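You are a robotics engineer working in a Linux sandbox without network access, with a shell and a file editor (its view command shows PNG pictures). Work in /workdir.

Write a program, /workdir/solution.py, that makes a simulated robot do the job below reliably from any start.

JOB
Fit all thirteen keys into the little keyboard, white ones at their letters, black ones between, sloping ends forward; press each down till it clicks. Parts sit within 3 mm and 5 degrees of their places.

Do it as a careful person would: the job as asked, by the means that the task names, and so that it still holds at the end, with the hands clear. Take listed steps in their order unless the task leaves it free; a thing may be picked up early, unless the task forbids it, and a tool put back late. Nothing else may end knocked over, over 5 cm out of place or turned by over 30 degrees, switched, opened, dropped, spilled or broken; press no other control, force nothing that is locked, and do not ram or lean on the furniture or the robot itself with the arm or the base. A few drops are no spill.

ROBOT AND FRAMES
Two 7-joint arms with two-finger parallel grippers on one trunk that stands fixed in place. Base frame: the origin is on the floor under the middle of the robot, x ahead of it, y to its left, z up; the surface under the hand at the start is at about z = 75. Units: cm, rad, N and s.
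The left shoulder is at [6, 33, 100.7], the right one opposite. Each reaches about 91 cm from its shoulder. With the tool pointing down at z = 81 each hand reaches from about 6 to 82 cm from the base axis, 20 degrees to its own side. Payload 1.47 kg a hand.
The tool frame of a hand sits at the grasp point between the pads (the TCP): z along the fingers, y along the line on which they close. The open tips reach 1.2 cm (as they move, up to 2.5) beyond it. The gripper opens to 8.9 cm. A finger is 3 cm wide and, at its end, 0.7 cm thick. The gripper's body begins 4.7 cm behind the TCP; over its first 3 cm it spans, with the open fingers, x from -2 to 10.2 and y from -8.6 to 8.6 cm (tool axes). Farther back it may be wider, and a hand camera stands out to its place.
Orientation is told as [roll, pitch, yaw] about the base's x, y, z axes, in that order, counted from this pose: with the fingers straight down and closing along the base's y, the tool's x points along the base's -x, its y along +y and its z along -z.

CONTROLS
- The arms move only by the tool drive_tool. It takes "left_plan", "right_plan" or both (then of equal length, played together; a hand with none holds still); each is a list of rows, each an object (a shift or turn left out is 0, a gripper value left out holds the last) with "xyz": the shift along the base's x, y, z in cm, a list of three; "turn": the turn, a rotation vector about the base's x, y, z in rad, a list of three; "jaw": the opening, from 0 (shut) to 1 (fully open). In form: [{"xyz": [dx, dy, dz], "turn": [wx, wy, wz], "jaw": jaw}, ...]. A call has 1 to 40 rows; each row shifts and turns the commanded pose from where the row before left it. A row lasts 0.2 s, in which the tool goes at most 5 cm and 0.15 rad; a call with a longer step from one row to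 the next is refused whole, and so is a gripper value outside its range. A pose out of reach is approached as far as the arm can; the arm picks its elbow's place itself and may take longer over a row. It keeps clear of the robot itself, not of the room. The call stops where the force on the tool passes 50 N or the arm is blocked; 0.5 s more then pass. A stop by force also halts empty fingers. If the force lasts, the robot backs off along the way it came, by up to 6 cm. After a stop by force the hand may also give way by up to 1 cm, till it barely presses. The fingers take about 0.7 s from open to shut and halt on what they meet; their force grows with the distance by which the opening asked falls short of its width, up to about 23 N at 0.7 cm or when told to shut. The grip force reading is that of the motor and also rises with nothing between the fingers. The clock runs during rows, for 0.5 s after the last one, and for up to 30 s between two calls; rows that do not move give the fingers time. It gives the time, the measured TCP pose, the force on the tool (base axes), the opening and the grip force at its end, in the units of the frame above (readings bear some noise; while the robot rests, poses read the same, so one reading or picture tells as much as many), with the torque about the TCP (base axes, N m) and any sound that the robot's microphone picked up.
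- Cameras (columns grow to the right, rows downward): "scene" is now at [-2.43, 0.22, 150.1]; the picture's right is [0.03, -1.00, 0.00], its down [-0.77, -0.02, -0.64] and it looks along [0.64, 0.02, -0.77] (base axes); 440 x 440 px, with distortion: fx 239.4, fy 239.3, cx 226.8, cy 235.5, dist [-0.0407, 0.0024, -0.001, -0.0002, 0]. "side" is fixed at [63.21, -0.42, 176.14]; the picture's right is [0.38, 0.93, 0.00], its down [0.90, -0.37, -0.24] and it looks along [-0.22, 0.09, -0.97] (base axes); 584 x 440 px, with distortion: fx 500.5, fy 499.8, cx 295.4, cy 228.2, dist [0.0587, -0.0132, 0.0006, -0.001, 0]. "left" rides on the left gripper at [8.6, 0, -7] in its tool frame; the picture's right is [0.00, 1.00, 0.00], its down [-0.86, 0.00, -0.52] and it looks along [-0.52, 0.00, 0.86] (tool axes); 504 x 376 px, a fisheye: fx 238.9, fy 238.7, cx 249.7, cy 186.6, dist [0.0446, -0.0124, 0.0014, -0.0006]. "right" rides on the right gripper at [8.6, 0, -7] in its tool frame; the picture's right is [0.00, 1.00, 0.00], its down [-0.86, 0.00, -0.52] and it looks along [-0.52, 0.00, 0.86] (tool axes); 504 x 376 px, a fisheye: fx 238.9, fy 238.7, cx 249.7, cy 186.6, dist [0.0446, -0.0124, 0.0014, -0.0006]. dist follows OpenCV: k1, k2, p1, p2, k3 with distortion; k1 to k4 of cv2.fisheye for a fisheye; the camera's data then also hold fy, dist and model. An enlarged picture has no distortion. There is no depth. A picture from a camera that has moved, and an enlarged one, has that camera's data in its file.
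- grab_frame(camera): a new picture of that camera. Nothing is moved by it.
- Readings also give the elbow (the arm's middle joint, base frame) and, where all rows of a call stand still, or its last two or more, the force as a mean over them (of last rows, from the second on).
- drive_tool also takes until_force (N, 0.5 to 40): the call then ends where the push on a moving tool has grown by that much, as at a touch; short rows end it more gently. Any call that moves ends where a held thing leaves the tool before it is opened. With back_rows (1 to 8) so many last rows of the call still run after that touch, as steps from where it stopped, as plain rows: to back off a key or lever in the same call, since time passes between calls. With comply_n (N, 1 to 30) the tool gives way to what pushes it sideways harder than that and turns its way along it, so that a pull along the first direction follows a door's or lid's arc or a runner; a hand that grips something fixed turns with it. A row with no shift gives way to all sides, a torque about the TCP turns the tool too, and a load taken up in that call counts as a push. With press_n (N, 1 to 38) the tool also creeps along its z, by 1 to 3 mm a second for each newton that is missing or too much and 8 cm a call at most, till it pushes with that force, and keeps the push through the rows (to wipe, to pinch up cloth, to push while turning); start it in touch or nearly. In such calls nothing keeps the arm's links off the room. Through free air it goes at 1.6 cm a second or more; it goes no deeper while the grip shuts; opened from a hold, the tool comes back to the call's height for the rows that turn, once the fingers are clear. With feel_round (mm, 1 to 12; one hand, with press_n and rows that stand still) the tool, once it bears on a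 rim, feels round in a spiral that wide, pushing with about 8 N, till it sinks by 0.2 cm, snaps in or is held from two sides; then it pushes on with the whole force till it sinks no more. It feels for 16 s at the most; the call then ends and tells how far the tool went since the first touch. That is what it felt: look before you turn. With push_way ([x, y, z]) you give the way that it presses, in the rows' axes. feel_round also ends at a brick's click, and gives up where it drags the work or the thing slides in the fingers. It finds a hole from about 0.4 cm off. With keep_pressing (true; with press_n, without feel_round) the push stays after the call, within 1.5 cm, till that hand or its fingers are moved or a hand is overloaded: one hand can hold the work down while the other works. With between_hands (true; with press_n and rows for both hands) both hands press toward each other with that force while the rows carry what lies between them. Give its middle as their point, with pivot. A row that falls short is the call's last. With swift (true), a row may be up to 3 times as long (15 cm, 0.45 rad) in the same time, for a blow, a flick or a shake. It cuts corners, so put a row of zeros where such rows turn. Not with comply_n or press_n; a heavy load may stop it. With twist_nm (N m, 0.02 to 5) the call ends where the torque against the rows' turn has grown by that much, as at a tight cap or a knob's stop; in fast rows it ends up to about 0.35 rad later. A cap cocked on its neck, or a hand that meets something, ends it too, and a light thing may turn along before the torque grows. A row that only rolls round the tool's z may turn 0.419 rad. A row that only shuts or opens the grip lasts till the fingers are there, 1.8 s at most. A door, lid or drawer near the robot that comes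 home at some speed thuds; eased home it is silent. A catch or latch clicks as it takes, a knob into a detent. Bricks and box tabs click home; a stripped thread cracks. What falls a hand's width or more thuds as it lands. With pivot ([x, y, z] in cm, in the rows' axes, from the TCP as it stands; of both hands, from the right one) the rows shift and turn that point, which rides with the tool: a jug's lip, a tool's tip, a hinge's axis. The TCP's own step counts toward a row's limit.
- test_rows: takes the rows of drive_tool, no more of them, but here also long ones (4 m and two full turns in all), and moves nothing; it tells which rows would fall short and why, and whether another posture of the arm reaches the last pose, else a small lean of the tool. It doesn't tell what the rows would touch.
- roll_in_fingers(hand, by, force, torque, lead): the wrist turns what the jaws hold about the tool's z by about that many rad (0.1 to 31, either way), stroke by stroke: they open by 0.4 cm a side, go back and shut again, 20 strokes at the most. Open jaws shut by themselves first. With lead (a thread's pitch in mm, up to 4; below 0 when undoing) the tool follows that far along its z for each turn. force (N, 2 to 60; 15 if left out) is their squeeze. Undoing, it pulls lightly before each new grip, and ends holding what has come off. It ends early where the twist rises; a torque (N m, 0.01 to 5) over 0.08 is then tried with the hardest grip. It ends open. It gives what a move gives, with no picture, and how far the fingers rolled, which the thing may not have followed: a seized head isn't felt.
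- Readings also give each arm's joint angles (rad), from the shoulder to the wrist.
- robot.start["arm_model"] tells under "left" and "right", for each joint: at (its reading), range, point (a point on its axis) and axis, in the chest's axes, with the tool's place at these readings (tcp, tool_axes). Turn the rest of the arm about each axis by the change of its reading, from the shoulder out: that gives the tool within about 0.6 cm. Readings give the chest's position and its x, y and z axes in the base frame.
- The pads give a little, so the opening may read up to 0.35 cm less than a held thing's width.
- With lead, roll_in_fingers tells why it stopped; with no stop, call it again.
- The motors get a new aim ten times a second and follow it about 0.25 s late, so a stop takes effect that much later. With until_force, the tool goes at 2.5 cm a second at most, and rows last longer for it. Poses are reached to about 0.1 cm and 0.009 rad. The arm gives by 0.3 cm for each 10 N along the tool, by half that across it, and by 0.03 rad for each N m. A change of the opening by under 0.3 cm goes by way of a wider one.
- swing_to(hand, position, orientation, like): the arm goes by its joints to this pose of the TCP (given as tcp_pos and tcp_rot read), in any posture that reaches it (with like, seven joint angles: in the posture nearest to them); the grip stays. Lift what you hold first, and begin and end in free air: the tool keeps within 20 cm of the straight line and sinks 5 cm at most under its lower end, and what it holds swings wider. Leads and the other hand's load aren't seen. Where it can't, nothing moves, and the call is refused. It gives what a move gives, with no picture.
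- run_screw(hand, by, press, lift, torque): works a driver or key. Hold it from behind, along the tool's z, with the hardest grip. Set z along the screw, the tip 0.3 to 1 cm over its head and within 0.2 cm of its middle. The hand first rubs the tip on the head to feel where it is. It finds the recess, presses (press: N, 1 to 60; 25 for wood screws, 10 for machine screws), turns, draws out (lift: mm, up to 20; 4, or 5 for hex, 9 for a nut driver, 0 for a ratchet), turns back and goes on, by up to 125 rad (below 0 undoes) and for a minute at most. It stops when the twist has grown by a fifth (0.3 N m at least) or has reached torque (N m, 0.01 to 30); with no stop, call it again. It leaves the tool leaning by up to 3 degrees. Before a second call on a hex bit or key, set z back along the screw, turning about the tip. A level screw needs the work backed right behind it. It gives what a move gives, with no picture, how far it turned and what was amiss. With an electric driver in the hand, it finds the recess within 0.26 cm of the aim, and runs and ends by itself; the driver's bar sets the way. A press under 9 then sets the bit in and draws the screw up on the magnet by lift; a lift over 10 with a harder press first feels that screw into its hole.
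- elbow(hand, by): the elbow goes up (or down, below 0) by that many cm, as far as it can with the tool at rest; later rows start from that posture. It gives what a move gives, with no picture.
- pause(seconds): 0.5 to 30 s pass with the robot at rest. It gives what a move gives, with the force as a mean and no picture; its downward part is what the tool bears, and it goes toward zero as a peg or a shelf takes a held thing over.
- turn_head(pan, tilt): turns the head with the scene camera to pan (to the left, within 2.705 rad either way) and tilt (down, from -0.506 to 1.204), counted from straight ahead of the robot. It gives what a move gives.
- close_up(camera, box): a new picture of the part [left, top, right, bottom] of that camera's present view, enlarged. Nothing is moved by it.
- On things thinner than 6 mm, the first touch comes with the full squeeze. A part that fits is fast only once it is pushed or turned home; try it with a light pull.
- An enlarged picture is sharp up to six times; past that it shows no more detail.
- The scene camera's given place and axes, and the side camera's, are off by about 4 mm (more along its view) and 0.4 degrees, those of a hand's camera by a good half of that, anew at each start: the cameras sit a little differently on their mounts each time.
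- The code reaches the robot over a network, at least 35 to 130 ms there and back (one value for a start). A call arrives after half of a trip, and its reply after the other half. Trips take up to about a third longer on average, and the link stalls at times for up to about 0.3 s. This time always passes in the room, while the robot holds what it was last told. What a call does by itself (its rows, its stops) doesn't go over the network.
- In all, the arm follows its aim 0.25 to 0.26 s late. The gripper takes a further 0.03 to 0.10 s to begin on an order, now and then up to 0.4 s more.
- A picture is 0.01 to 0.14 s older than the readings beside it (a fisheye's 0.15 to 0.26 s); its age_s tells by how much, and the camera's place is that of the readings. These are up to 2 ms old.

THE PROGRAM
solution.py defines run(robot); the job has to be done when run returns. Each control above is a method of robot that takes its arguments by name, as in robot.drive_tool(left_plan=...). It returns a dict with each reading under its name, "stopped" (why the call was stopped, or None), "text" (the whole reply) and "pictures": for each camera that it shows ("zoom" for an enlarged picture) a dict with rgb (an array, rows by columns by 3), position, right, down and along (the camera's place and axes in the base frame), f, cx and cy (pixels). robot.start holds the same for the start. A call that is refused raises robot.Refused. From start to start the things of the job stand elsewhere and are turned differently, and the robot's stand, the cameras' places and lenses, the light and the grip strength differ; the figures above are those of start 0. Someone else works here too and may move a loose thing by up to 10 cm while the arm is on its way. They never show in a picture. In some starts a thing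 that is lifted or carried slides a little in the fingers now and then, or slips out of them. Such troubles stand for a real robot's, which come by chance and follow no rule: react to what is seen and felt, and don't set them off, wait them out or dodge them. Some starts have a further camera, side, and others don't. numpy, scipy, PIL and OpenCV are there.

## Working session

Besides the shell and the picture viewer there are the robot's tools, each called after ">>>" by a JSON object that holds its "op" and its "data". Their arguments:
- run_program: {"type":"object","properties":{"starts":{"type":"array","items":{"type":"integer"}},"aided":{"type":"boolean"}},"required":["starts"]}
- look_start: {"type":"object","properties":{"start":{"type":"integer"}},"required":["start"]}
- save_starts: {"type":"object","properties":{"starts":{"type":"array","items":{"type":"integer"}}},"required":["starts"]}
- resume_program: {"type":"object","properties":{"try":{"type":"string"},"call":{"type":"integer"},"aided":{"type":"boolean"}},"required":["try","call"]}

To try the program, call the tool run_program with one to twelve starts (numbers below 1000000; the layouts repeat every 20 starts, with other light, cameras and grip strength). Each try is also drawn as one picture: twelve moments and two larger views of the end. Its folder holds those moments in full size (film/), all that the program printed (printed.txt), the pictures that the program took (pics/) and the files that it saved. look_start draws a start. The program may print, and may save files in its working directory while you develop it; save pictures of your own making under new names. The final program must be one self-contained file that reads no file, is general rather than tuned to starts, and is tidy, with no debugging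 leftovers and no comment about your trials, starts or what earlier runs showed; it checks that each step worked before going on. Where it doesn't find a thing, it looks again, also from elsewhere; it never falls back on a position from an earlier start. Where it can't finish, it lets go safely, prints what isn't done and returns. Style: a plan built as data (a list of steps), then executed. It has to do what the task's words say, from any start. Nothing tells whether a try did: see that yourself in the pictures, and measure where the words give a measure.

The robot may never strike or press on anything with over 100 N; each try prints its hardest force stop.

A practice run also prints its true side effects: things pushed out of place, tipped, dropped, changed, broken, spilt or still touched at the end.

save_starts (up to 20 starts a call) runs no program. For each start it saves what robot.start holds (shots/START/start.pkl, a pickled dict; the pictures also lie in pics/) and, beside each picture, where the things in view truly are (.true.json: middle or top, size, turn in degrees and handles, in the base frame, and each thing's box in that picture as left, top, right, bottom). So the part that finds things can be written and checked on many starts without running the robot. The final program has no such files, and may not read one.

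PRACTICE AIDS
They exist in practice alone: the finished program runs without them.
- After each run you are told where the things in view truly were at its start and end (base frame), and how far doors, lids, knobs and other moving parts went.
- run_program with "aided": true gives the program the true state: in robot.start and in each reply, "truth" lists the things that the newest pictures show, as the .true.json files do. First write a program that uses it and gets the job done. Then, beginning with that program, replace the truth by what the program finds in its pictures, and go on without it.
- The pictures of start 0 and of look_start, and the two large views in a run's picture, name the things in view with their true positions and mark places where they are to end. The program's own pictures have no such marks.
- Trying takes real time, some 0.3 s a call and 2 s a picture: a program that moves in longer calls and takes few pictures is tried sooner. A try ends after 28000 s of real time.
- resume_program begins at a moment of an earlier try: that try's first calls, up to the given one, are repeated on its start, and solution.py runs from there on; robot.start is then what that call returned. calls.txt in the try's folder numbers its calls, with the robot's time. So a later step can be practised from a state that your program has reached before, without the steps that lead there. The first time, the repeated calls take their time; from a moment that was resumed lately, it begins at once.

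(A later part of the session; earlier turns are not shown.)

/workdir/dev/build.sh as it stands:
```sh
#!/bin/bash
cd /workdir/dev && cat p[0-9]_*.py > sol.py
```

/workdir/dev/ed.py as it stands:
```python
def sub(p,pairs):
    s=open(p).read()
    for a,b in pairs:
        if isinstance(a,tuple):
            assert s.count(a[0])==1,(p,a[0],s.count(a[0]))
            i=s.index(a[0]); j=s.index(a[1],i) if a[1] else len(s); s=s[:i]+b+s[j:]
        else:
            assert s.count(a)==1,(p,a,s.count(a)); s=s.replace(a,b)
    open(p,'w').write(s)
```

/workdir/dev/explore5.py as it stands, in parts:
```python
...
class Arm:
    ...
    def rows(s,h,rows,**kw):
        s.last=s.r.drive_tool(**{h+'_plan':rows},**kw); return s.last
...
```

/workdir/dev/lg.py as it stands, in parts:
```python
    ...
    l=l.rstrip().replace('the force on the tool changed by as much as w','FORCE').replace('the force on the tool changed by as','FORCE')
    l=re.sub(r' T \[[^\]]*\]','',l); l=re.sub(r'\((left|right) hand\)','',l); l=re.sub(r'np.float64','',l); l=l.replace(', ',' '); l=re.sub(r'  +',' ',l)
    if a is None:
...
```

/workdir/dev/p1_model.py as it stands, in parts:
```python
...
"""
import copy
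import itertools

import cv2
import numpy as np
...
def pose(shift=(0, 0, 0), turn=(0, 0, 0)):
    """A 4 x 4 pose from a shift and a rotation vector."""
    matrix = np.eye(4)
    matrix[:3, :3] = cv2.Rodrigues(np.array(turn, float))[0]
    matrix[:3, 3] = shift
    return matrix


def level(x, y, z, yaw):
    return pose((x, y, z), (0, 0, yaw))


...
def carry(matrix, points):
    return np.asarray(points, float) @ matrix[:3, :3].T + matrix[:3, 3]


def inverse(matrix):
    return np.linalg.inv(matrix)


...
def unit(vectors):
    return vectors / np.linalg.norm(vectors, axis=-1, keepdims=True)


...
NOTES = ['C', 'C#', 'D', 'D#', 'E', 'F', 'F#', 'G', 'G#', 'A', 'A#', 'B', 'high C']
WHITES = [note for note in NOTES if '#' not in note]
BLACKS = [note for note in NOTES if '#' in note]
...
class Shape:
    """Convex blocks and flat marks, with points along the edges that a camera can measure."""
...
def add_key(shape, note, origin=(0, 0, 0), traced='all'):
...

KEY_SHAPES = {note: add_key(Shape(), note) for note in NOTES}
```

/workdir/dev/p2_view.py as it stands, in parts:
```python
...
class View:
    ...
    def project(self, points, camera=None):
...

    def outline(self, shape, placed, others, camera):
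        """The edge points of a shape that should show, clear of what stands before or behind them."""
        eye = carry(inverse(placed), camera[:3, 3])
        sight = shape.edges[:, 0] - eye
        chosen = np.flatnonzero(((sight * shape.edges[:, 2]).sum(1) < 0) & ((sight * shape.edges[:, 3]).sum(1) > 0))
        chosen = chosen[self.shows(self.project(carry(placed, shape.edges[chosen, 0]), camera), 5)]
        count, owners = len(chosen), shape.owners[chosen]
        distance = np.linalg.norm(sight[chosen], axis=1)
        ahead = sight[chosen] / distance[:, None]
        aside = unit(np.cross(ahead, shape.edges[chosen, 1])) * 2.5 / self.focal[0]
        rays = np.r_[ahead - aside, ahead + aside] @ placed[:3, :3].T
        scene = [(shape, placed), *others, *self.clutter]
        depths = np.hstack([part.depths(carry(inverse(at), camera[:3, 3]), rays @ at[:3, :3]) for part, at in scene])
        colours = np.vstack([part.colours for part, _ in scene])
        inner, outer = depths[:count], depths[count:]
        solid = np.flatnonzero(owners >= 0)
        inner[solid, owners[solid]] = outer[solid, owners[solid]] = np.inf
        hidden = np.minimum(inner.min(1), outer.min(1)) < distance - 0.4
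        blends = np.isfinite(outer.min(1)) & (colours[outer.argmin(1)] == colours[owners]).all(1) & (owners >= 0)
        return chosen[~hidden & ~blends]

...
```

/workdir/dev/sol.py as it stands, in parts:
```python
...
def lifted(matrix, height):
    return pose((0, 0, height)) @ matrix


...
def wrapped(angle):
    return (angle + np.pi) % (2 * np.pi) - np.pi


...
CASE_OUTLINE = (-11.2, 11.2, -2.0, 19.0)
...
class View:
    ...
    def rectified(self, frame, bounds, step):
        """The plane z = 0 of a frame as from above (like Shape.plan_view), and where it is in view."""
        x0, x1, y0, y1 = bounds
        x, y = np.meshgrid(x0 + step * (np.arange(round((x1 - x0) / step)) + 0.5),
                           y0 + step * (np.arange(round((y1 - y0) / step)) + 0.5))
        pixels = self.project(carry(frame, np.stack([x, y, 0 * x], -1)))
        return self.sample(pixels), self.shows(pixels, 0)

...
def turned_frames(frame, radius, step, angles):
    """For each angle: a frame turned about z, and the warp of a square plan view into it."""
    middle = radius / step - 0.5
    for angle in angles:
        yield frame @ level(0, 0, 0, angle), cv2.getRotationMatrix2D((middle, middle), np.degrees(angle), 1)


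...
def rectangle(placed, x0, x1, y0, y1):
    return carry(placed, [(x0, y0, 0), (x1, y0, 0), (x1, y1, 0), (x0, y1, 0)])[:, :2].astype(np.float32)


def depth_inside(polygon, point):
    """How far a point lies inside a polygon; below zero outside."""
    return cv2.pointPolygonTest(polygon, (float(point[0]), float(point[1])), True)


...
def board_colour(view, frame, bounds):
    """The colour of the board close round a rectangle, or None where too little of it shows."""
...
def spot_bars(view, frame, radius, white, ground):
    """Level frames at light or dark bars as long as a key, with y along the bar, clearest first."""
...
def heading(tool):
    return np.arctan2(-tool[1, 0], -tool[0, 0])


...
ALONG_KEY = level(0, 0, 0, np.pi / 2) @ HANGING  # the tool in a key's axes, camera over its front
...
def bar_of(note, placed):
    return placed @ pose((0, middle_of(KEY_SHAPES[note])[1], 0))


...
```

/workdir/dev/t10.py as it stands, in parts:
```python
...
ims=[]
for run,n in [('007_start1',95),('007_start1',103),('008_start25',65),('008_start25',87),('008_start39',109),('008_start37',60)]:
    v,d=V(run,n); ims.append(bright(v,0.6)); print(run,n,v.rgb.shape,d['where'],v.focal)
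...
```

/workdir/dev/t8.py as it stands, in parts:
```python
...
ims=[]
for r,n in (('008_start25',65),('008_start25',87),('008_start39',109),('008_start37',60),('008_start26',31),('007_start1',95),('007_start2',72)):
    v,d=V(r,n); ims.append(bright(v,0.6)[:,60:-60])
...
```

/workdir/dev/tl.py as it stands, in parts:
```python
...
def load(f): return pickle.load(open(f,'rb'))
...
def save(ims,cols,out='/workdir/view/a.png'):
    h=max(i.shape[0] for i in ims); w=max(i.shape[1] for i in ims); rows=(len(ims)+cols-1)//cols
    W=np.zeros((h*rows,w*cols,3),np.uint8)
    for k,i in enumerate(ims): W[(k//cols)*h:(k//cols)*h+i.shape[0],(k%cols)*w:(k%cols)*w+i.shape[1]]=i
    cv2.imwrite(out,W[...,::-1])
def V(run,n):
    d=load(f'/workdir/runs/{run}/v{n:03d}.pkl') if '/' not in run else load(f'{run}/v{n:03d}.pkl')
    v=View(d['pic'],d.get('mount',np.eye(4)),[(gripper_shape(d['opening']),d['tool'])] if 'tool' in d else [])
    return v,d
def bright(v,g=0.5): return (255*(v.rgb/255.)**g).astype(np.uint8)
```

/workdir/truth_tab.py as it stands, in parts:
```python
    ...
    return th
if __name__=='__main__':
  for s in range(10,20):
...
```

```bash
cd /workdir/dev && python3 - <<'E'
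from ed import sub
sub('p1_model.py',[("import copy\nimport itertools\n","import copy\nimport functools\nimport itertools\n"),
("KEY_SHAPES = {note: add_key(Shape(), note) for note in NOTES}",'''KEY_SHAPES = {note: add_key(Shape(), note) for note in NOTES}
ROLLS = [pose(turn=(0, -k * np.pi / 2, 0)) for k in range(4)]   # they bring each long face up, the top first


def face_up(placed):
    return int(np.argmax([(placed @ inverse(roll))[2, 2] for roll in ROLLS]))


def resting(note, face):
    """How a key lies with one face up: its pose in a level frame on the board under its middle."""
    corners = carry(ROLLS[face], KEY_SHAPES[note].corners)
    step = corners[8:, 2].min() - corners[:8, 2].min() if note in WHITES else 0
    rest = pose(turn=(-np.arctan(step / 9.2), 0, 0)) @ ROLLS[face]
    corners = carry(rest, KEY_SHAPES[note].corners)
    return pose((*-(corners.min(0) + corners.max(0))[:2] / 2, -corners[:, 2].min())) @ rest''')])
sub('p2_view.py',[('''    def outline(self, shape, placed, others, camera):
        """The edge points of a shape that should show, clear of what stands before or behind them."""
        eye = carry(inverse(placed), camera[:3, 3])
        sight = shape.edges[:, 0] - eye
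        chosen = np.flatnonzero(((sight * shape.edges[:, 2]).sum(1) < 0) & ((sight * shape.edges[:, 3]).sum(1) > 0))
''','''    def outline(self, shape, placed, others, camera, creases=False):
        """The edge points of a shape that should show, clear of what stands before or behind them."""
        eye = carry(inverse(placed), camera[:3, 3])
        sight = shape.edges[:, 0] - eye
        near, far = ((unit(sight) * shape.edges[:, k]).sum(1) for k in (2, 3))
        chosen = np.flatnonzero((near < 0) & (far > (near if creases else 0)))
''')])
E
./build.sh; cat > crisp.py <<'E'
from tl import *
P=dict(s1=0.7,s2=2.0,s3=1.2,c=0.25,base=0.3,wc=2.0)
def crispness(v):
    if not hasattr(v,'J'):
        root=np.sqrt(v.rgb+20)
        fine=cv2.GaussianBlur(root,(0,0),P['s1'])-cv2.GaussianBlur(root,(0,0),P['s2'])
        dx,dy=(cv2.Sobel(fine,-1,*o,ksize=3,scale=1/8) for o in ((1,0),(0,1)))
        v.J=cv2.GaussianBlur(np.dstack([(dx*dx-dy*dy).sum(2),2*(dx*dy).sum(2)]),(0,0),P['s3'])
    return v.J
def grid(*spans):
    axes=[np.linspace(-s,s,2*int(round(s/st))+1) for s,st in zip(spans,(.05,.05,.05,.01,.01,.01))]
    x=np.stack(np.meshgrid(*axes),-1).reshape(-1,6)
    M=np.tile(np.eye(4),(len(x),1,1)); M[:,:3,:3]=Rotation.from_rotvec(x[:,3:]).as_matrix(); M[:,:3,3]=x[:,:3]
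    return M
def sweep(views,shape,frame,rest,spans,others=(),creases=True):
    moves=frame@grid(*spans)@rest; placed=frame@rest
    total=np.zeros(len(moves)); n=0
    for v in views:
        ch=v.outline(shape,placed,others,v.camera,creases); ch=ch[shape.owners[ch]>=0]
        if not len(ch): continue
        pts,tan=shape.edges[ch,0],shape.edges[ch,1]
        al=v.project(carry(placed,pts+0.01*tan))-v.project(carry(placed,pts)); ang=2*np.arctan2(al[:,1],al[:,0])
        px=v.project(np.einsum('nij,mj->nmi',moves[:,:3,:3],pts)+moves[:,None,:3,3]).astype(np.float32)
        J=cv2.remap(crispness(v),px[...,0],px[...,1],cv2.INTER_LINEAR)
        s=np.sqrt(np.maximum(-J[...,0]*np.cos(ang)-J[...,1]*np.sin(ang),0))
        s=s/(s+P['c'])
        w=np.where(np.abs(tan[:,1])<0.5,P['wc'],1.0)
        total+=(s-P['base'])@w; n+=w.sum()
    b=total.argmax()
    return total[b],n,moves[b]@inverse(rest)
def match(views,note,bar,face,yaw,others=()):
    fr=bar@level(0,0,0,yaw); rest=resting(note,face); sh=KEY_SHAPES[note]
    for spans in ((1.0,0,0,0,0,0.1),(0,2,0,0,0,0),(0.15,0.15,0,0,0,0.02)):
        t,n,fr=sweep(views,sh,fr,rest,spans,others,note in BLACKS)
    return t,n,fr@rest
def show(v,sh,T,sc=1,cre=True):
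    im=cv2.resize(bright(v,0.6),None,fx=sc,fy=sc)
    ch=v.outline(sh,T,(),v.camera,cre)
    for u in v.project(carry(T,sh.edges[ch,0])): cv2.circle(im,tuple(np.round(((u+.5)*sc-.5)*8).astype(int)),6,(0,255,0),-1,cv2.LINE_AA,3)
    return im
if __name__=='__main__':
    ims=[]
    for run,n in [('007_start1',95),('008_start25',65),('008_start25',87),('008_start39',109),('008_start37',60),('007_start2',72)]:
        v,d=V(run,n); J=crispness(v); m=np.sqrt(np.linalg.norm(J,axis=2)); m=m/(m+P['c'])
        ims.append(np.repeat((255*m).astype(np.uint8)[...,None],3,2))
    save(ims,3)
E
python3 crisp.py
```

```text
(no output)
```

View /workdir/view/a.png

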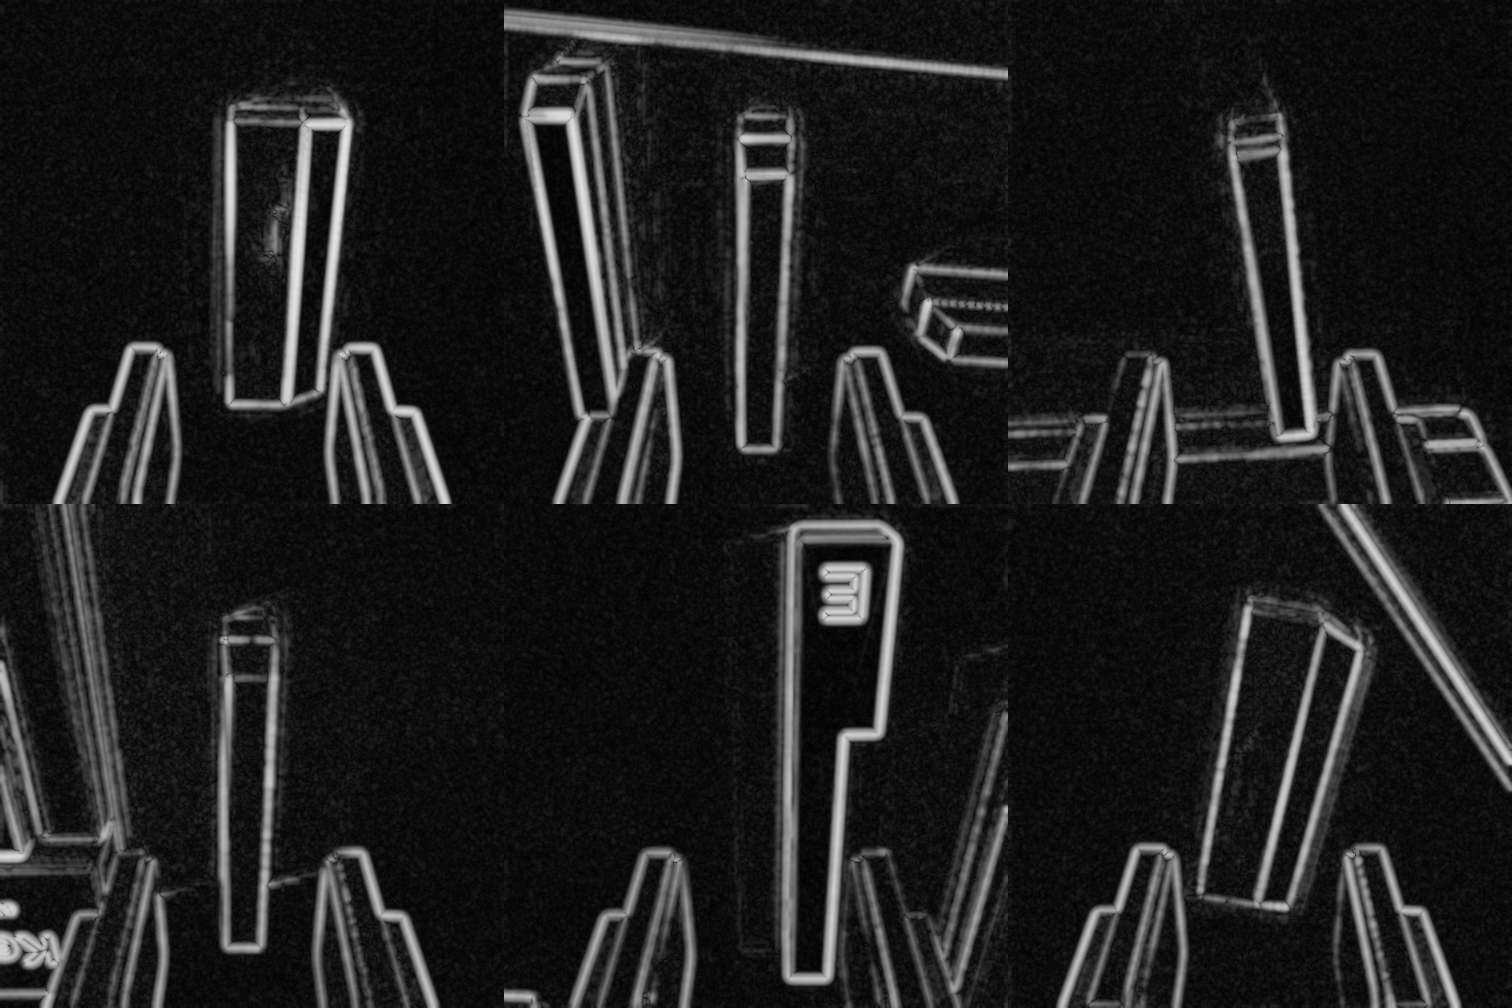

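```bash
cd /workdir/dev && cat > t13.py <<'E'
from crisp import *
import crisp
for a in sys.argv[1:]:
    k,x=a.split('='); P[k]=float(x)
idx=load('index.pkl'); rng=np.random.default_rng(0); rows=[]
for run,n,where,note,kind,tr in idx:
    if 'inspect' not in where or not tr: continue
    v,d=V(run,n); tp=d['tool'][:2,3]
    t=min(tr,key=lambda x:np.linalg.norm(x['centre'][:2]-tp))
    if 'short' not in t['name'] or np.linalg.norm(t['centre'][:2]-tp)>1.5: continue
    fl=d['keyboard'][2,3]; true=level(*t['centre'][:2],fl,np.radians(t['yaw']))
    bar=true@level(rng.uniform(-.5,.5),rng.uniform(-1,1),0,rng.uniform(-.05,.05))
    t0=time.time(); r={(f,y):match([v],'C#',bar,f,y*np.pi) for f in range(4) for y in (0,1)}
    good=r[0,0]; e=p6(inverse(true@resting('C#',0))@good[2])
    sc={k:x[0]/x[1] for k,x in r.items()}
    rows.append((good[0],r[0,1][0],max(r[k][0] for k in r if k[0]==2),max(r[k][0] for k in r if k[0]%2),sc[0,0],max(sc[k] for k in r if k!=(0,0)),e[0],e[1],e[5],abs(wrapped(heading(true@ALONG_KEY)-heading(d['tool'])))<1))
    if max(rows[-1][1:4])>0.9*rows[-1][0]: print(run,n,t['tilt'],np.array(rows[-1]))
R=np.array(rows); print(len(R),time.time()-t0); print(np.percentile(R,[0,5,50,95,100],axis=0)); print('ratio',np.percentile(R[:,1:4]/R[:,:1],[50,90,100],axis=0))
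E
python3 t13.py
```

```text
008_start24 46 0 [74.904 77.186 18.984  5.858  0.264  0.286 -0.101  0.054  0.004  1.   ]
008_start24 49 0 [72.325 76.067 16.819  0.074  0.255  0.282 -0.026  0.043  0.011  1.   ]
008_start24 52 0 [71.709 72.508 19.469  1.45   0.252  0.269  0.08   0.11  -0.016  1.   ]
008_start24 57 0 [75.302 75.554 23.377  3.399  0.265  0.28   0.085 -0.003 -0.01   1.   ]
008_start24 60 0 [76.398 74.743 21.796  3.123  0.269  0.277  0.132  0.013 -0.007  1.   ]
008_start25 46 0 [77.109 77.947 20.563  6.188  0.272  0.289  0.004  0.028  0.004  1.   ]
008_start25 55 0 [88.771 92.87  28.728 13.046  0.313  0.344  0.012  0.036  0.003  1.   ]
008_start25 61 0 [74.561 76.682 18.529  5.019  0.263  0.284 -0.045  0.149 -0.025  1.   ]
008_start25 65 0 [83.685 79.604 19.945  2.475  0.295  0.295  0.005  0.064  0.005  1.   ]
008_start25 71 0 [82.58  84.236 22.055 12.907  0.291  0.312  0.029  0.181 -0.026  1.   ]
008_start25 74 0 [92.637 89.641 30.385  9.879  0.326  0.332 -0.029  0.107  0.011  1.   ]
008_start25 84 0 [95.013 92.952 33.491  8.46   0.335  0.344 -0.001  0.077  0.013  1.   ]
008_start26 43 0 [112.371 112.851  36.886  23.626   0.396   0.418   0.066   0.101   0.032   1.   ]
008_start26 48 0 [113.467 113.555  37.755  16.541   0.4     0.421   0.03    0.126   0.029   1.   ]
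008_start26 51 0 [98.306 98.07  31.66  16.594  0.346  0.363  0.018  0.14  -0.004  1.   ]
008_start26 56 0 [100.001  94.31   29.141  13.337   0.352   0.349  -0.045   0.      0.005   1.   ]
008_start26 59 0 [109.549 109.306  37.9    14.034   0.386   0.405  -0.023  -0.025  -0.005   1.   ]
008_start27 37 0 [97.614 94.375 27.768 15.636  0.344  0.35  -0.049  0.045 -0.001  1.   ]
008_start27 43 0 [118.214 115.94   34.834  20.21    0.416   0.429   0.084   0.031   0.007   1.   ]
008_start27 46 0 [106.603 106.342  32.664  20.457   0.375   0.394   0.025   0.18   -0.017   1.   ]
008_start27 49 0 [107.801 106.538  35.211  21.351   0.38    0.395   0.038   0.209  -0.01    1.   ]
008_start27 52 0 [103.093 103.598  33.552  16.612   0.363   0.384   0.076   0.151  -0.01    1.   ]
008_start28 34 0 [99.96  96.433 34.335 16.163  0.352  0.357  0.031  0.061 -0.004  1.   ]
008_start28 37 0 [95.946 96.332 29.012 16.834  0.338  0.357  0.091  0.061 -0.001  1.   ]
008_start28 42 0 [105.25  104.265  35.278  18.827   0.371   0.386  -0.03    0.07    0.001   1.   ]
008_start28 45 0 [113.366 109.639  36.382  21.735   0.399   0.406  -0.057   0.068   0.003   1.   ]
008_start28 48 0 [111.416 106.799  35.84   14.051   0.392   0.396  -0.019  -0.04    0.011   1.   ]
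008_start29 34 0 [109.969 108.844  34.654  18.411   0.387   0.403   0.045  -0.004   0.006   1.   ]
008_start29 37 0 [107.213 108.815  35.78   18.936   0.378   0.403  -0.002   0.007   0.009   1.   ]
008_start29 40 0 [ 98.568 100.151  30.284  12.391   0.347   0.371  -0.113   0.172   0.003   1.   ]
008_start29 43 0 [96.518 97.75  30.774 12.709  0.34   0.362 -0.063  0.107  0.007  1.   ]
008_start29 48 0 [98.403 98.636 31.59  13.91   0.346  0.365 -0.098  0.129  0.003  1.   ]
008_start31 68 0 [86.239 84.726 25.2   12.884  0.304  0.314 -0.002  0.069  0.001  1.   ]
008_start31 71 0 [84.463 83.765 25.524  8.62   0.297  0.31   0.036  0.064  0.002  1.   ]
008_start31 76 0 [85.389 85.397 25.093 10.317  0.301  0.316  0.021  0.115  0.003  1.   ]
008_start31 79 0 [102.864  99.562  34.782  18.391   0.362   0.369  -0.004  -0.039  -0.013   1.   ]
008_start31 82 0 [102.862 100.789  31.91   15.273   0.362   0.373  -0.115  -0.034  -0.013   1.   ]
008_start32 40 0 [86.117 88.242 24.696 12.878  0.303  0.327 -0.067  0.12  -0.006  1.   ]
008_start32 43 0 [94.575 95.82  26.57   6.181  0.333  0.355 -0.091  0.119 -0.008  1.   ]
008_start32 46 0 [99.266 95.652 27.235 14.138  0.35   0.354  0.113  0.074  0.005  1.   ]
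008_start32 49 0 [99.129 97.711 28.806 13.265  0.349  0.362  0.101  0.026  0.009  1.   ]
008_start32 52 0 [106.19  107.341  35.345  22.672   0.374   0.398   0.076   0.138   0.003   1.   ]
008_start33 37 0 [89.875 86.388 23.44  11.976  0.316  0.32  -0.087  0.137  0.025  1.   ]
008_start33 40 0 [84.87  86.021 24.784 10.67   0.299  0.319 -0.08   0.106  0.025  1.   ]
008_start33 43 0 [113.055 106.299  35.459  21.872   0.398   0.394   0.073   0.059  -0.016   1.   ]
008_start33 48 0 [106.338 100.226  33.348  18.903   0.374   0.371   0.092  -0.026  -0.007   1.   ]
008_start33 51 0 [107.319  99.181  36.182  15.213   0.378   0.367   0.105   0.005  -0.012   1.   ]
008_start35 44 0 [108.056 105.177  35.085  14.013   0.38    0.39    0.088  -0.007  -0.004   1.   ]
008_start35 47 0 [105.301 106.148  34.693  15.639   0.371   0.393  -0.07    0.109  -0.007   1.   ]
008_start35 57 0 [104.438 101.196  33.824  21.911   0.368   0.375  -0.156   0.142  -0.004   1.   ]
008_start35 59 0 [100.808  95.273  26.066  17.383   0.355   0.353  -0.112   0.151  -0.002   1.   ]
008_start35 64 0 [90.8   91.982 24.852 10.857  0.32   0.341  0.064  0.07  -0.003  1.   ]
008_start35 66 0 [102.778  99.435  33.759  13.714   0.362   0.368   0.082   0.103  -0.006   1.   ]
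008_start35 69 0 [92.309 95.229 27.813 13.405  0.325  0.353  0.054  0.083 -0.003  1.   ]
008_start35 71 0 [98.944 95.642 30.709 15.176  0.348  0.354  0.088  0.088  0.003  1.   ]
008_start37 49 0 [98.856 95.331 31.051 16.445  0.348  0.353  0.103  0.082  0.008  1.   ]
008_start37 57 0 [108.035 102.671  41.904  13.148   0.38    0.38   -0.066   0.089   0.012   1.   ]
008_start37 75 0 [61.886 63.022 14.03  -1.012  0.218  0.233 -0.058 -0.014 -0.03   1.   ]
008_start37 78 0 [77.639 76.734 20.562  9.63   0.273  0.284 -0.085  0.004 -0.024  1.   ]
008_start39 66 0 [72.973 72.47  16.765  1.15   0.257  0.268  0.092  0.112  0.004  1.   ]
008_start39 96 0 [75.631 75.384 20.66  -0.722  0.266  0.279  0.104  0.009  0.006  1.   ]
008_start39 105 0 [73.345 73.098 20.534  2.64   0.258  0.271  0.11   0.077  0.01   1.   ]
008_start39 109 0 [62.027 64.576 17.5    0.465  0.218  0.239 -0.128 -0.004  0.003  1.   ]
74 0.3519327640533447
[[ 61.886  47.373  14.03   -1.012   0.218   0.167  -0.156  -0.182  -0.03    0.   ]
 [ 72.109  69.226  17.328   0.328   0.254   0.244  -0.114  -0.058  -0.02    0.   ]
 [ 96.738  94.343  30.335  13.939   0.345   0.349   0.018   0.063   0.002   1.   ]
 [112.61  109.423  37.526  21.886   0.397   0.405   0.127   0.158   0.017   1.   ]
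 [118.214 115.94   41.904  23.966   0.416   0.429   0.185   0.209   0.032   1.   ]]
ratio [[0.987 0.312 0.144]
 [1.02  0.349 0.193]
 [1.052 0.401 0.265]]
```

```bash
cd /workdir/dev && python3 - <<'E'
from ed import sub
sub('crisp.py',[("P=dict(s1=0.7,s2=2.0,s3=1.2,c=0.25,base=0.3,wc=2.0)","P=dict(s1=0.7,s2=2.0,s3=1.2,c=0.25,thin=2,win=7,wc=0.5)"),
("    return v.J\n","        m=np.linalg.norm(v.J,axis=2); v.S=np.sqrt(m); v.K=(m/(cv2.dilate(m,np.ones((int(P['win']),)*2))+1e-9))**(P['thin']/2)\n        v.J=v.J*(v.K/(v.S+P['c'])/(v.S+1e-9))[...,None]\n    return v.J\n"),
(("    total=np.zeros(len(moves))","def match("),'''    total=np.zeros((len(moves),2)); n=np.zeros(2)
    for v in views:
        ch=v.outline(shape,placed,others,v.camera,creases); ch=ch[shape.owners[ch]>=0]
        if not len(ch): continue
        pts,tan=shape.edges[ch,0],shape.edges[ch,1]
        al=v.project(carry(placed,pts+0.01*tan))-v.project(carry(placed,pts)); ang=2*np.arctan2(al[:,1],al[:,0])
        px=v.project(np.einsum('nij,mj->nmi',moves[:,:3,:3],pts)+moves[:,None,:3,3]).astype(np.float32)
        J=cv2.remap(crispness(v),px[...,0],px[...,1],cv2.INTER_LINEAR)
        s=np.maximum(-J[...,0]*np.cos(ang)-J[...,1]*np.sin(ang),0)
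        cr=np.abs(tan[:,1])<0.9
        w=np.c_[~cr,cr]*np.linalg.norm(al,axis=1)[:,None]
        total+=s@w; n+=w.sum(0)
    total=total/(n+1e-9); sc=total@(1-P['wc'],P['wc'])
    b=sc.argmax()
    return sc[b],total[b],moves[b]@inverse(rest)
''')])
sub('t13.py',[("    sc={k:x[0]/x[1] for k,x in r.items()}\n",""),("sc[0,0],max(sc[k] for k in r if k!=(0,0))","*good[1]"),("    if max(rows[-1][1:4])>0.9*rows[-1][0]","    if max(rows[-1][1:4])>0.95*rows[-1][0]"),("print(np.percentile(R,[0,5,50,95,100],axis=0))","print(np.percentile(R,[0,50,100],axis=0))")])
E
for a in "" "thin=0" "thin=4" "s3=0.8 win=5" "c=0.12"; do echo "== $a"; python3 t13.py $a | tail -12; done
```

```text
== 
008_start37 78 0 [ 0.408  0.4    0.261  0.286  0.474  0.342 -0.085  0.004 -0.024  1.   ]
008_start39 66 0 [0.4   0.413 0.257 0.223 0.434 0.367 0.092 0.112 0.004 1.   ]
008_start39 96 0 [0.415 0.423 0.244 0.235 0.45  0.381 0.104 0.009 0.006 1.   ]
008_start39 105 0 [0.406 0.414 0.212 0.25  0.493 0.32  0.11  0.077 0.01  1.   ]
008_start39 109 0 [ 0.353  0.354  0.217  0.203  0.446  0.259 -0.127  0.046  0.003  1.   ]
74 0.34081006050109863
[[ 0.334  0.327  0.194  0.203  0.378  0.259 -0.155 -0.185 -0.03   0.   ]
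 [ 0.436  0.433  0.28   0.27   0.493  0.377  0.014  0.063  0.002  1.   ]
 [ 0.507  0.515  0.353  0.313  0.607  0.476  0.183  0.209  0.032  1.   ]]
ratio [[1.005 0.642 0.601]
 [1.047 0.707 0.675]
 [1.088 0.741 0.722]]
== thin=0
008_start37 78 0 [ 0.573  0.574  0.452  0.334  0.637  0.51  -0.085  0.004 -0.024  1.   ]
008_start39 66 0 [0.555 0.559 0.42  0.301 0.594 0.516 0.092 0.112 0.004 1.   ]
008_start39 96 0 [0.566 0.568 0.437 0.3   0.604 0.529 0.104 0.009 0.006 1.   ]
008_start39 105 0 [0.553 0.557 0.43  0.308 0.628 0.477 0.11  0.077 0.01  1.   ]
008_start39 109 0 [ 0.513  0.519  0.389  0.276  0.607  0.42  -0.128 -0.004  0.003  1.   ]
74 0.34009647369384766
[[ 0.513  0.468  0.389  0.276  0.551  0.42  -0.156 -0.182 -0.03   0.   ]
 [ 0.64   0.635  0.488  0.356  0.692  0.575  0.015  0.063  0.002  1.   ]
 [ 0.711  0.71   0.564  0.409  0.793  0.674  0.185  0.209  0.032  1.   ]]
ratio [[1.004 0.77  0.56 ]
 [1.018 0.806 0.585]
 [1.034 0.832 0.624]]
== thin=4
008_start37 78 0 [ 0.311  0.313  0.209  0.252  0.37   0.253 -0.085  0.004 -0.024  1.   ]
008_start39 66 0 [0.31  0.327 0.21  0.18  0.34  0.28  0.092 0.112 0.004 1.   ]
008_start39 96 0 [0.322 0.332 0.202 0.197 0.353 0.29  0.104 0.009 0.006 1.   ]
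008_start39 105 0 [0.317 0.326 0.162 0.213 0.4   0.234 0.11  0.077 0.01  1.   ]
008_start39 109 0 [ 0.276  0.272  0.169  0.166  0.362  0.191 -0.127  0.046  0.003  1.   ]
74 0.3128654956817627
[[ 0.245  0.244  0.145  0.161  0.286  0.191 -0.155 -0.891 -0.026  0.   ]
 [ 0.33   0.334  0.236  0.223  0.377  0.28   0.02   0.062  0.001  1.   ]
 [ 0.414  0.407  0.306  0.273  0.457  0.386  0.215  0.209  0.032  1.   ]]
ratio [[1.018 0.703 0.648]
 [1.073 0.798 0.764]
 [1.119 0.838 0.829]]
== s3=0.8 win=5
008_start37 78 0 [ 0.37   0.365  0.24   0.28   0.419  0.321 -0.085  0.004 -0.024  1.   ]
008_start39 66 0 [0.377 0.388 0.264 0.213 0.4   0.353 0.092 0.062 0.004 1.   ]
008_start39 96 0 [0.394 0.396 0.254 0.243 0.421 0.368 0.104 0.009 0.006 1.   ]
008_start39 105 0 [0.377 0.382 0.244 0.251 0.461 0.292 0.11  0.077 0.01  1.   ]
008_start39 109 0 [ 0.349  0.353  0.209  0.197  0.448  0.25  -0.127  0.046  0.003  1.   ]
74 0.34909486770629883
[[ 0.337  0.302  0.201  0.197  0.359  0.25  -0.155 -0.185 -0.026  0.   ]
 [ 0.4    0.406  0.28   0.261  0.452  0.363  0.022  0.063  0.002  1.   ]
 [ 0.482  0.476  0.348  0.316  0.589  0.457  0.215  0.209  0.032  1.   ]]
ratio [[1.015 0.685 0.633]
 [1.057 0.748 0.727]
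 [1.108 0.793 0.796]]
== c=0.12
008_start37 78 0 [ 0.508  0.498  0.332  0.348  0.58   0.436 -0.085  0.004 -0.024  1.   ]
008_start39 66 0 [0.503 0.515 0.327 0.283 0.541 0.466 0.092 0.112 0.004 1.   ]
008_start39 96 0 [0.52  0.527 0.309 0.295 0.558 0.483 0.104 0.009 0.006 1.   ]
008_start39 105 0 [0.509 0.516 0.27  0.312 0.604 0.414 0.11  0.077 0.01  1.   ]
008_start39 109 0 [ 0.447  0.447  0.28   0.249  0.547  0.346 -0.127  0.046  0.003  1.   ]
74 0.33649730682373047
[[ 0.432  0.409  0.236  0.249  0.483  0.338 -0.157 -0.185 -0.03   0.   ]
 [ 0.523  0.516  0.338  0.319  0.581  0.459  0.015  0.063  0.002  1.   ]
 [ 0.593  0.594  0.412  0.368  0.676  0.553  0.215  0.209  0.032  1.   ]]
ratio [[1.    0.646 0.6  ]
 [1.039 0.713 0.671]
 [1.076 0.738 0.715]]
```

```bash
cd /workdir/dev && sed -i 's/(far > (near if creases else 0))/(far >= (near - 1e-9 if creases else 0))/' p2_view.py && ./build.sh && for a in "" "thin=0" "thin=1 c=0.12" "s3=0.8 win=5 c=0.12" "c=0.12"; do echo "== $a"; python3 t13.py $a | tail -9; done
```

```text
== 
008_start35 44 0 [ 0.43   0.422  0.288  0.252  0.548  0.312  0.131  0.043 -0.004  1.   ]
008_start35 64 0 [ 0.43   0.41   0.264  0.265  0.498  0.363  0.064  0.07  -0.003  1.   ]
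74 0.3523120880126953
[[ 0.334  0.31   0.194  0.203  0.378  0.259 -0.155 -0.185 -0.03   0.   ]
 [ 0.437  0.394  0.28   0.27   0.493  0.379  0.014  0.063  0.002  1.   ]
 [ 0.507  0.451  0.353  0.315  0.607  0.476  0.215  0.209  0.032  1.   ]]
ratio [[0.903 0.636 0.602]
 [0.947 0.703 0.674]
 [0.983 0.741 0.706]]
== thin=0
74 0.37667274475097656
[[ 0.513  0.453  0.378  0.283  0.551  0.42  -0.156 -0.182 -0.03   0.   ]
 [ 0.643  0.567  0.487  0.36   0.692  0.575  0.015  0.063  0.001  1.   ]
 [ 0.711  0.621  0.564  0.413  0.793  0.674  0.186  0.209  0.032  1.   ]]
ratio [[0.89  0.77  0.564]
 [0.904 0.802 0.586]
 [0.916 0.832 0.621]]
== thin=1 c=0.12
74 0.34465837478637695
[[ 0.529  0.471  0.346  0.29   0.577  0.427 -0.155 -0.185 -0.03   0.   ]
 [ 0.623  0.557  0.405  0.366  0.681  0.565  0.015  0.066  0.002  1.   ]
 [ 0.677  0.606  0.481  0.408  0.764  0.65   0.183  0.209  0.032  1.   ]]
ratio [[0.891 0.648 0.581]
 [0.921 0.687 0.624]
 [0.942 0.725 0.66 ]]
== s3=0.8 win=5 c=0.12
008_start35 69 0 [ 0.448  0.433  0.337  0.323  0.51   0.386  0.054  0.133 -0.003  1.   ]
008_start37 49 0 [0.448 0.44  0.343 0.321 0.52  0.376 0.153 0.083 0.008 1.   ]
74 0.3446803092956543
[[ 0.416  0.382  0.233  0.242  0.441  0.329 -0.157 -0.185 -0.026  0.   ]
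 [ 0.484  0.442  0.332  0.316  0.53   0.439  0.012  0.062  0.002  1.   ]
 [ 0.556  0.493  0.407  0.373  0.65   0.55   0.215  0.209  0.032  1.   ]]
ratio [[0.911 0.682 0.634]
 [0.951 0.759 0.717]
 [0.99  0.8   0.767]]
== c=0.12
008_start24 60 0 [ 0.504  0.488  0.332  0.307  0.584  0.424  0.133  0.063 -0.007  1.   ]
008_start35 44 0 [ 0.5    0.486  0.341  0.293  0.617  0.384  0.131 -0.007 -0.004  1.   ]
74 0.34253454208374023
[[ 0.432  0.398  0.236  0.249  0.483  0.346 -0.157 -0.185 -0.03   0.   ]
 [ 0.523  0.472  0.337  0.322  0.581  0.463  0.015  0.063  0.002  1.   ]
 [ 0.589  0.525  0.412  0.371  0.676  0.553  0.215  0.209  0.032  1.   ]]
ratio [[0.899 0.64  0.605]
 [0.942 0.709 0.665]
 [0.973 0.738 0.697]]
```

```bash
cd /workdir/dev && sed -i 's/thin=2/thin=0/' crisp.py && cat > t14.py <<'E'
from crisp import *
ims=[]
for run,n in [('007_start1',95),('007_start1',103),('007_start2',72),('007_start2',77),('008_start37',60),('008_start25',87)]:
    v,d=V(run,n); tp=d['tool'][:2,3]; note=min([k for k in d['loose'] if '#' in k],key=lambda k:np.linalg.norm(bar_of(k,d['loose'][k])[:2,3]-tp))
    bar=bar_of(note,d['loose'][note])
    r={(f,y):match([v],'C#',bar,f,y*np.pi) for f in range(4) for y in (0,1)}
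    print(run,n,{k:round(x[0],2) for k,x in r.items()}); b=max(r.values(),key=lambda x:x[0]); ims.append(show(v,KEY_SHAPES['C#'],b[2]))
save(ims,3)
E
python3 t14.py | sed 's/np.float64//g'
```

```text
007_start1 95 {(0, 0): (0.24), (0, 1): (0.31), (1, 0): (0.53), (1, 1): (0.44), (2, 0): (0.31), (2, 1): (0.31), (3, 0): (0.43), (3, 1): (0.58)}
007_start1 103 {(0, 0): (0.23), (0, 1): (0.24), (1, 0): (0.54), (1, 1): (0.43), (2, 0): (0.29), (2, 1): (0.31), (3, 0): (0.42), (3, 1): (0.58)}
007_start2 72 {(0, 0): (0.19), (0, 1): (0.2), (1, 0): (0.34), (1, 1): (0.22), (2, 0): (0.2), (2, 1): (0.19), (3, 0): (0.22), (3, 1): (0.27)}
007_start2 77 {(0, 0): (0.2), (0, 1): (0.21), (1, 0): (0.36), (1, 1): (0.24), (2, 0): (0.21), (2, 1): (0.18), (3, 0): (0.25), (3, 1): (0.29)}
008_start37 60 {(0, 0): (0.24), (0, 1): (0.21), (1, 0): (0.2), (1, 1): (0.26), (2, 0): (0.22), (2, 1): (0.21), (3, 0): (0.25), (3, 1): (0.2)}
008_start25 87 {(0, 0): (0.43), (0, 1): (0.49), (1, 0): (0.26), (1, 1): (0.22), (2, 0): (0.41), (2, 1): (0.38), (3, 0): (0.23), (3, 1): (0.29)}
```

View /workdir/view/a.png

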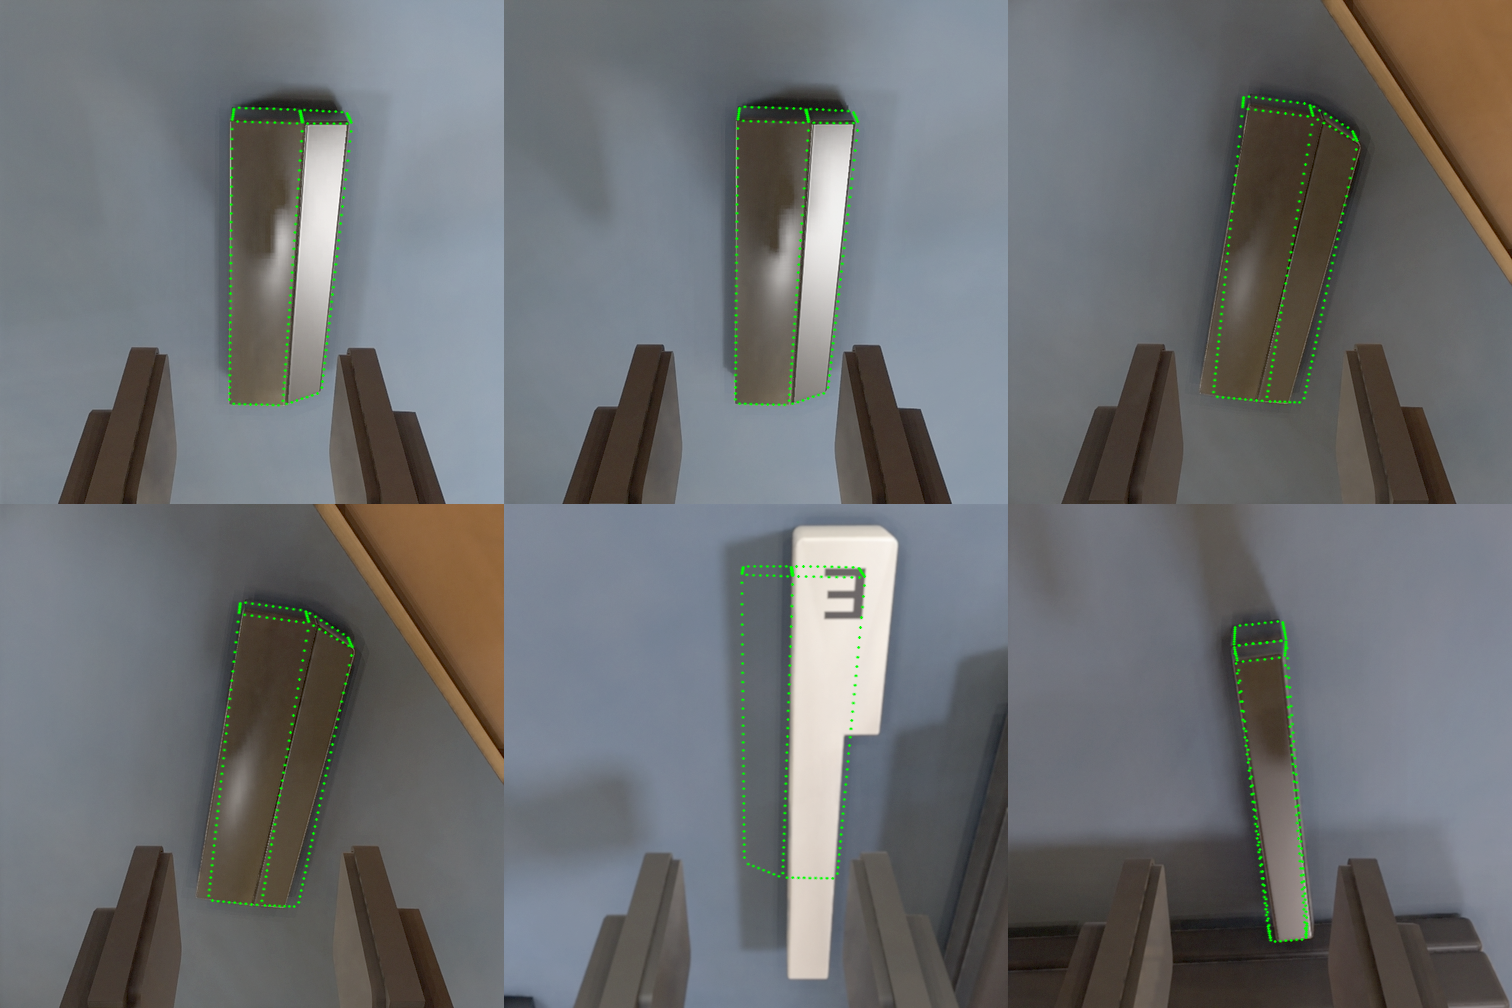

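```bash
cd /workdir/dev && cat > t15.py <<'E'
from crisp import *
def spot_lines(view,frame,radius):
    step=0.16
    radius=step*round(radius/step)
    picture,shown=view.rectified(lifted(frame,1.7),(-radius,radius,-radius,radius),step)
    root=np.sqrt(picture+20); fine=(cv2.GaussianBlur(root,(0,0),0.6)-cv2.GaussianBlur(root,(0,0),2.0))*shown[...,None]
    angles=np.radians(np.arange(0,180,3)); scores=[]
    for _,warp in turned_frames(frame,radius,step,angles):
        g=cv2.Sobel(cv2.warpAffine(fine,warp,shown.shape),-1,1,0,scale=1/8)
        line=np.linalg.norm(cv2.blur(g,(1,17)),axis=2); line=cv2.blur(line/(line+P['lc']),(1,37))
        flank=cv2.dilate(line,np.ones((1,7)))
        bar=np.minimum(np.roll(flank,6,1),np.roll(flank,-6,1))
        bar=cv2.GaussianBlur(bar,(0,0),2.0)
        scores.append(cv2.warpAffine(bar,warp,shown.shape,flags=cv2.INTER_LINEAR|cv2.WARP_INVERSE_MAP))
    best,which=np.max(scores,0),np.argmax(scores,0)
    rows,columns=np.nonzero((best==ndimage.maximum_filter(best,9))&(best>P['lt']))
    return [(best[r,c],frame@level((c+.5)*step-radius,(r+.5)*step-radius,0,angles[which[r,c]])) for r,c in sorted(zip(rows,columns),key=lambda at:-best[at])],best,picture
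P['lc']=0.15; P['lt']=0.35
if __name__=='__main__':
  idx=load('index.pkl'); S=[]; ims=[]
  for run,n,where,note,kind,tr in [o for o in idx if o[2]=='look<overview<survey' and o[5]][::3]:
    v,d=V(run,n); kb=d['keyboard']; c=carry(d['tool'],v.given[:3,3]*0+(8.6-32*np.sin(.22),0,-7+32*np.cos(.22))); c[2]=kb[2,3]
    ground=board_colour(v,kb,CASE_OUTLINE); kbp=rectangle(kb,*CASE_OUTLINE)
    if ground is None: continue
    ok=lambda b: depth_inside(d['board'],b[:2,3])>0 and depth_inside(kbp,b[:2,3])<-0.5
    old={w:[b for b in spot_bars(v,pose(c),28,w,ground) if ok(b)] for w in (True,False)}
    t0=time.time(); new,best,pic=spot_lines(v,pose(c),28); new=[(s,b) for s,b in new if ok(b)]; dt=time.time()-t0
    def hit(b,t):
        T=level(*t['centre'],np.radians(t['yaw'])); e=carry(inverse(T),b[:3,3]); a=wrapped(2*(np.arctan2(b[1,0],b[0,0])-np.radians(t['yaw'])))/2
        return abs(e[0])<1.5 and abs(e[1])<3.5 and abs(a)<0.2
    loose=[t for t in tr if depth_inside(kbp,t['centre'])<0]
    for t in loose:
        if np.abs(np.subtract(t['centre'][:2],c[:2])).max()>16: continue
        w='long' in t['name']; o=any(hit(b,t) for b in old[w]); s=max([s for s,b in new if hit(b,t)]+[0]); S.append((w,o,s))
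        if not o or s<0.4: print(run,n,t['name'][:5],t['centre'],t['tilt'],o,round(s,2))
    f_old=sum(not any(hit(b,t) for t in loose) for w in old for b in old[w]); f_new=[round(float(s),2) for s,b in new if not any(hit(b,t) for t in loose)]
    if len(ims)<6 and n%2: ims+= [pic.astype(np.uint8),np.repeat((255*best).astype(np.uint8)[...,None],3,2)]
    S.append((2,f_old,len(f_new)))
  S=np.array(S,float); print(dt); 
  for k in (1,0,2): print(k,(S[:,0]==k).sum(),S[S[:,0]==k,1].mean(),np.percentile(S[S[:,0]==k,2],[0,5,50,100]))
  save(ims,4)
E
python3 t15.py
```

```text
008_start24 8 short [63.5, -24.5, 77.2] 0 False 0
008_start24 8 short [63.5, -29.5, 77.2] 0 False 0.49
008_start24 8 short [63.5, -34.5, 77.2] 0 False 0.4
008_start24 39 short [63.5, -29.5, 77.2] 0 False 0.55
008_start24 39 short [63.5, -34.5, 77.2] 0 False 0
008_start25 32 short [68.5, -14.5, 77.2] 0 False 0.61
008_start25 32 short [68.5, -19.5, 77.2] 0 False 0.5
008_start25 32 short [68.5, -24.5, 77.2] 0 False 0.47
008_start31 37 short [48.5, -14.5, 77.2] 0 False 0.4
008_start31 37 short [48.5, -19.5, 77.2] 0 False 0
008_start31 40 long  [34.9, 13.2, 76.8] 90 False 0
008_start31 43 long  [34.9, 13.2, 76.8] 90 False 0
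008_start31 49 long  [34.9, 13.2, 76.8] 90 False 0
008_start33 12 short [48.5, -24.5, 77.2] 0 False 0.72
008_start33 12 short [48.5, -29.5, 77.2] 0 False 0.55
008_start33 12 short [48.5, -34.5, 77.2] 0 False 0.38
008_start37 26 short [53.5, -14.5, 77.2] 0 True 0
008_start37 70 short [53.5, -14.5, 77.2] 0 True 0
008_start37 73 short [54.5, -8.0, 77.2] 0 False 0.56
008_start39 58 short [63.5, -24.5, 77.2] 0 True 0
008_start39 92 short [63.5, -19.5, 77.2] 0 False 0.6
008_start39 92 short [63.5, -24.5, 77.2] 0 False 0.49
0.2795112133026123
1 88 0.9659090909090909 [0.    0.778 0.868 0.911]
0 90 0.8222222222222222 [0.    0.    0.561 0.781]
2 49 4.489795918367347 [ 1.  6. 15. 49.]
```

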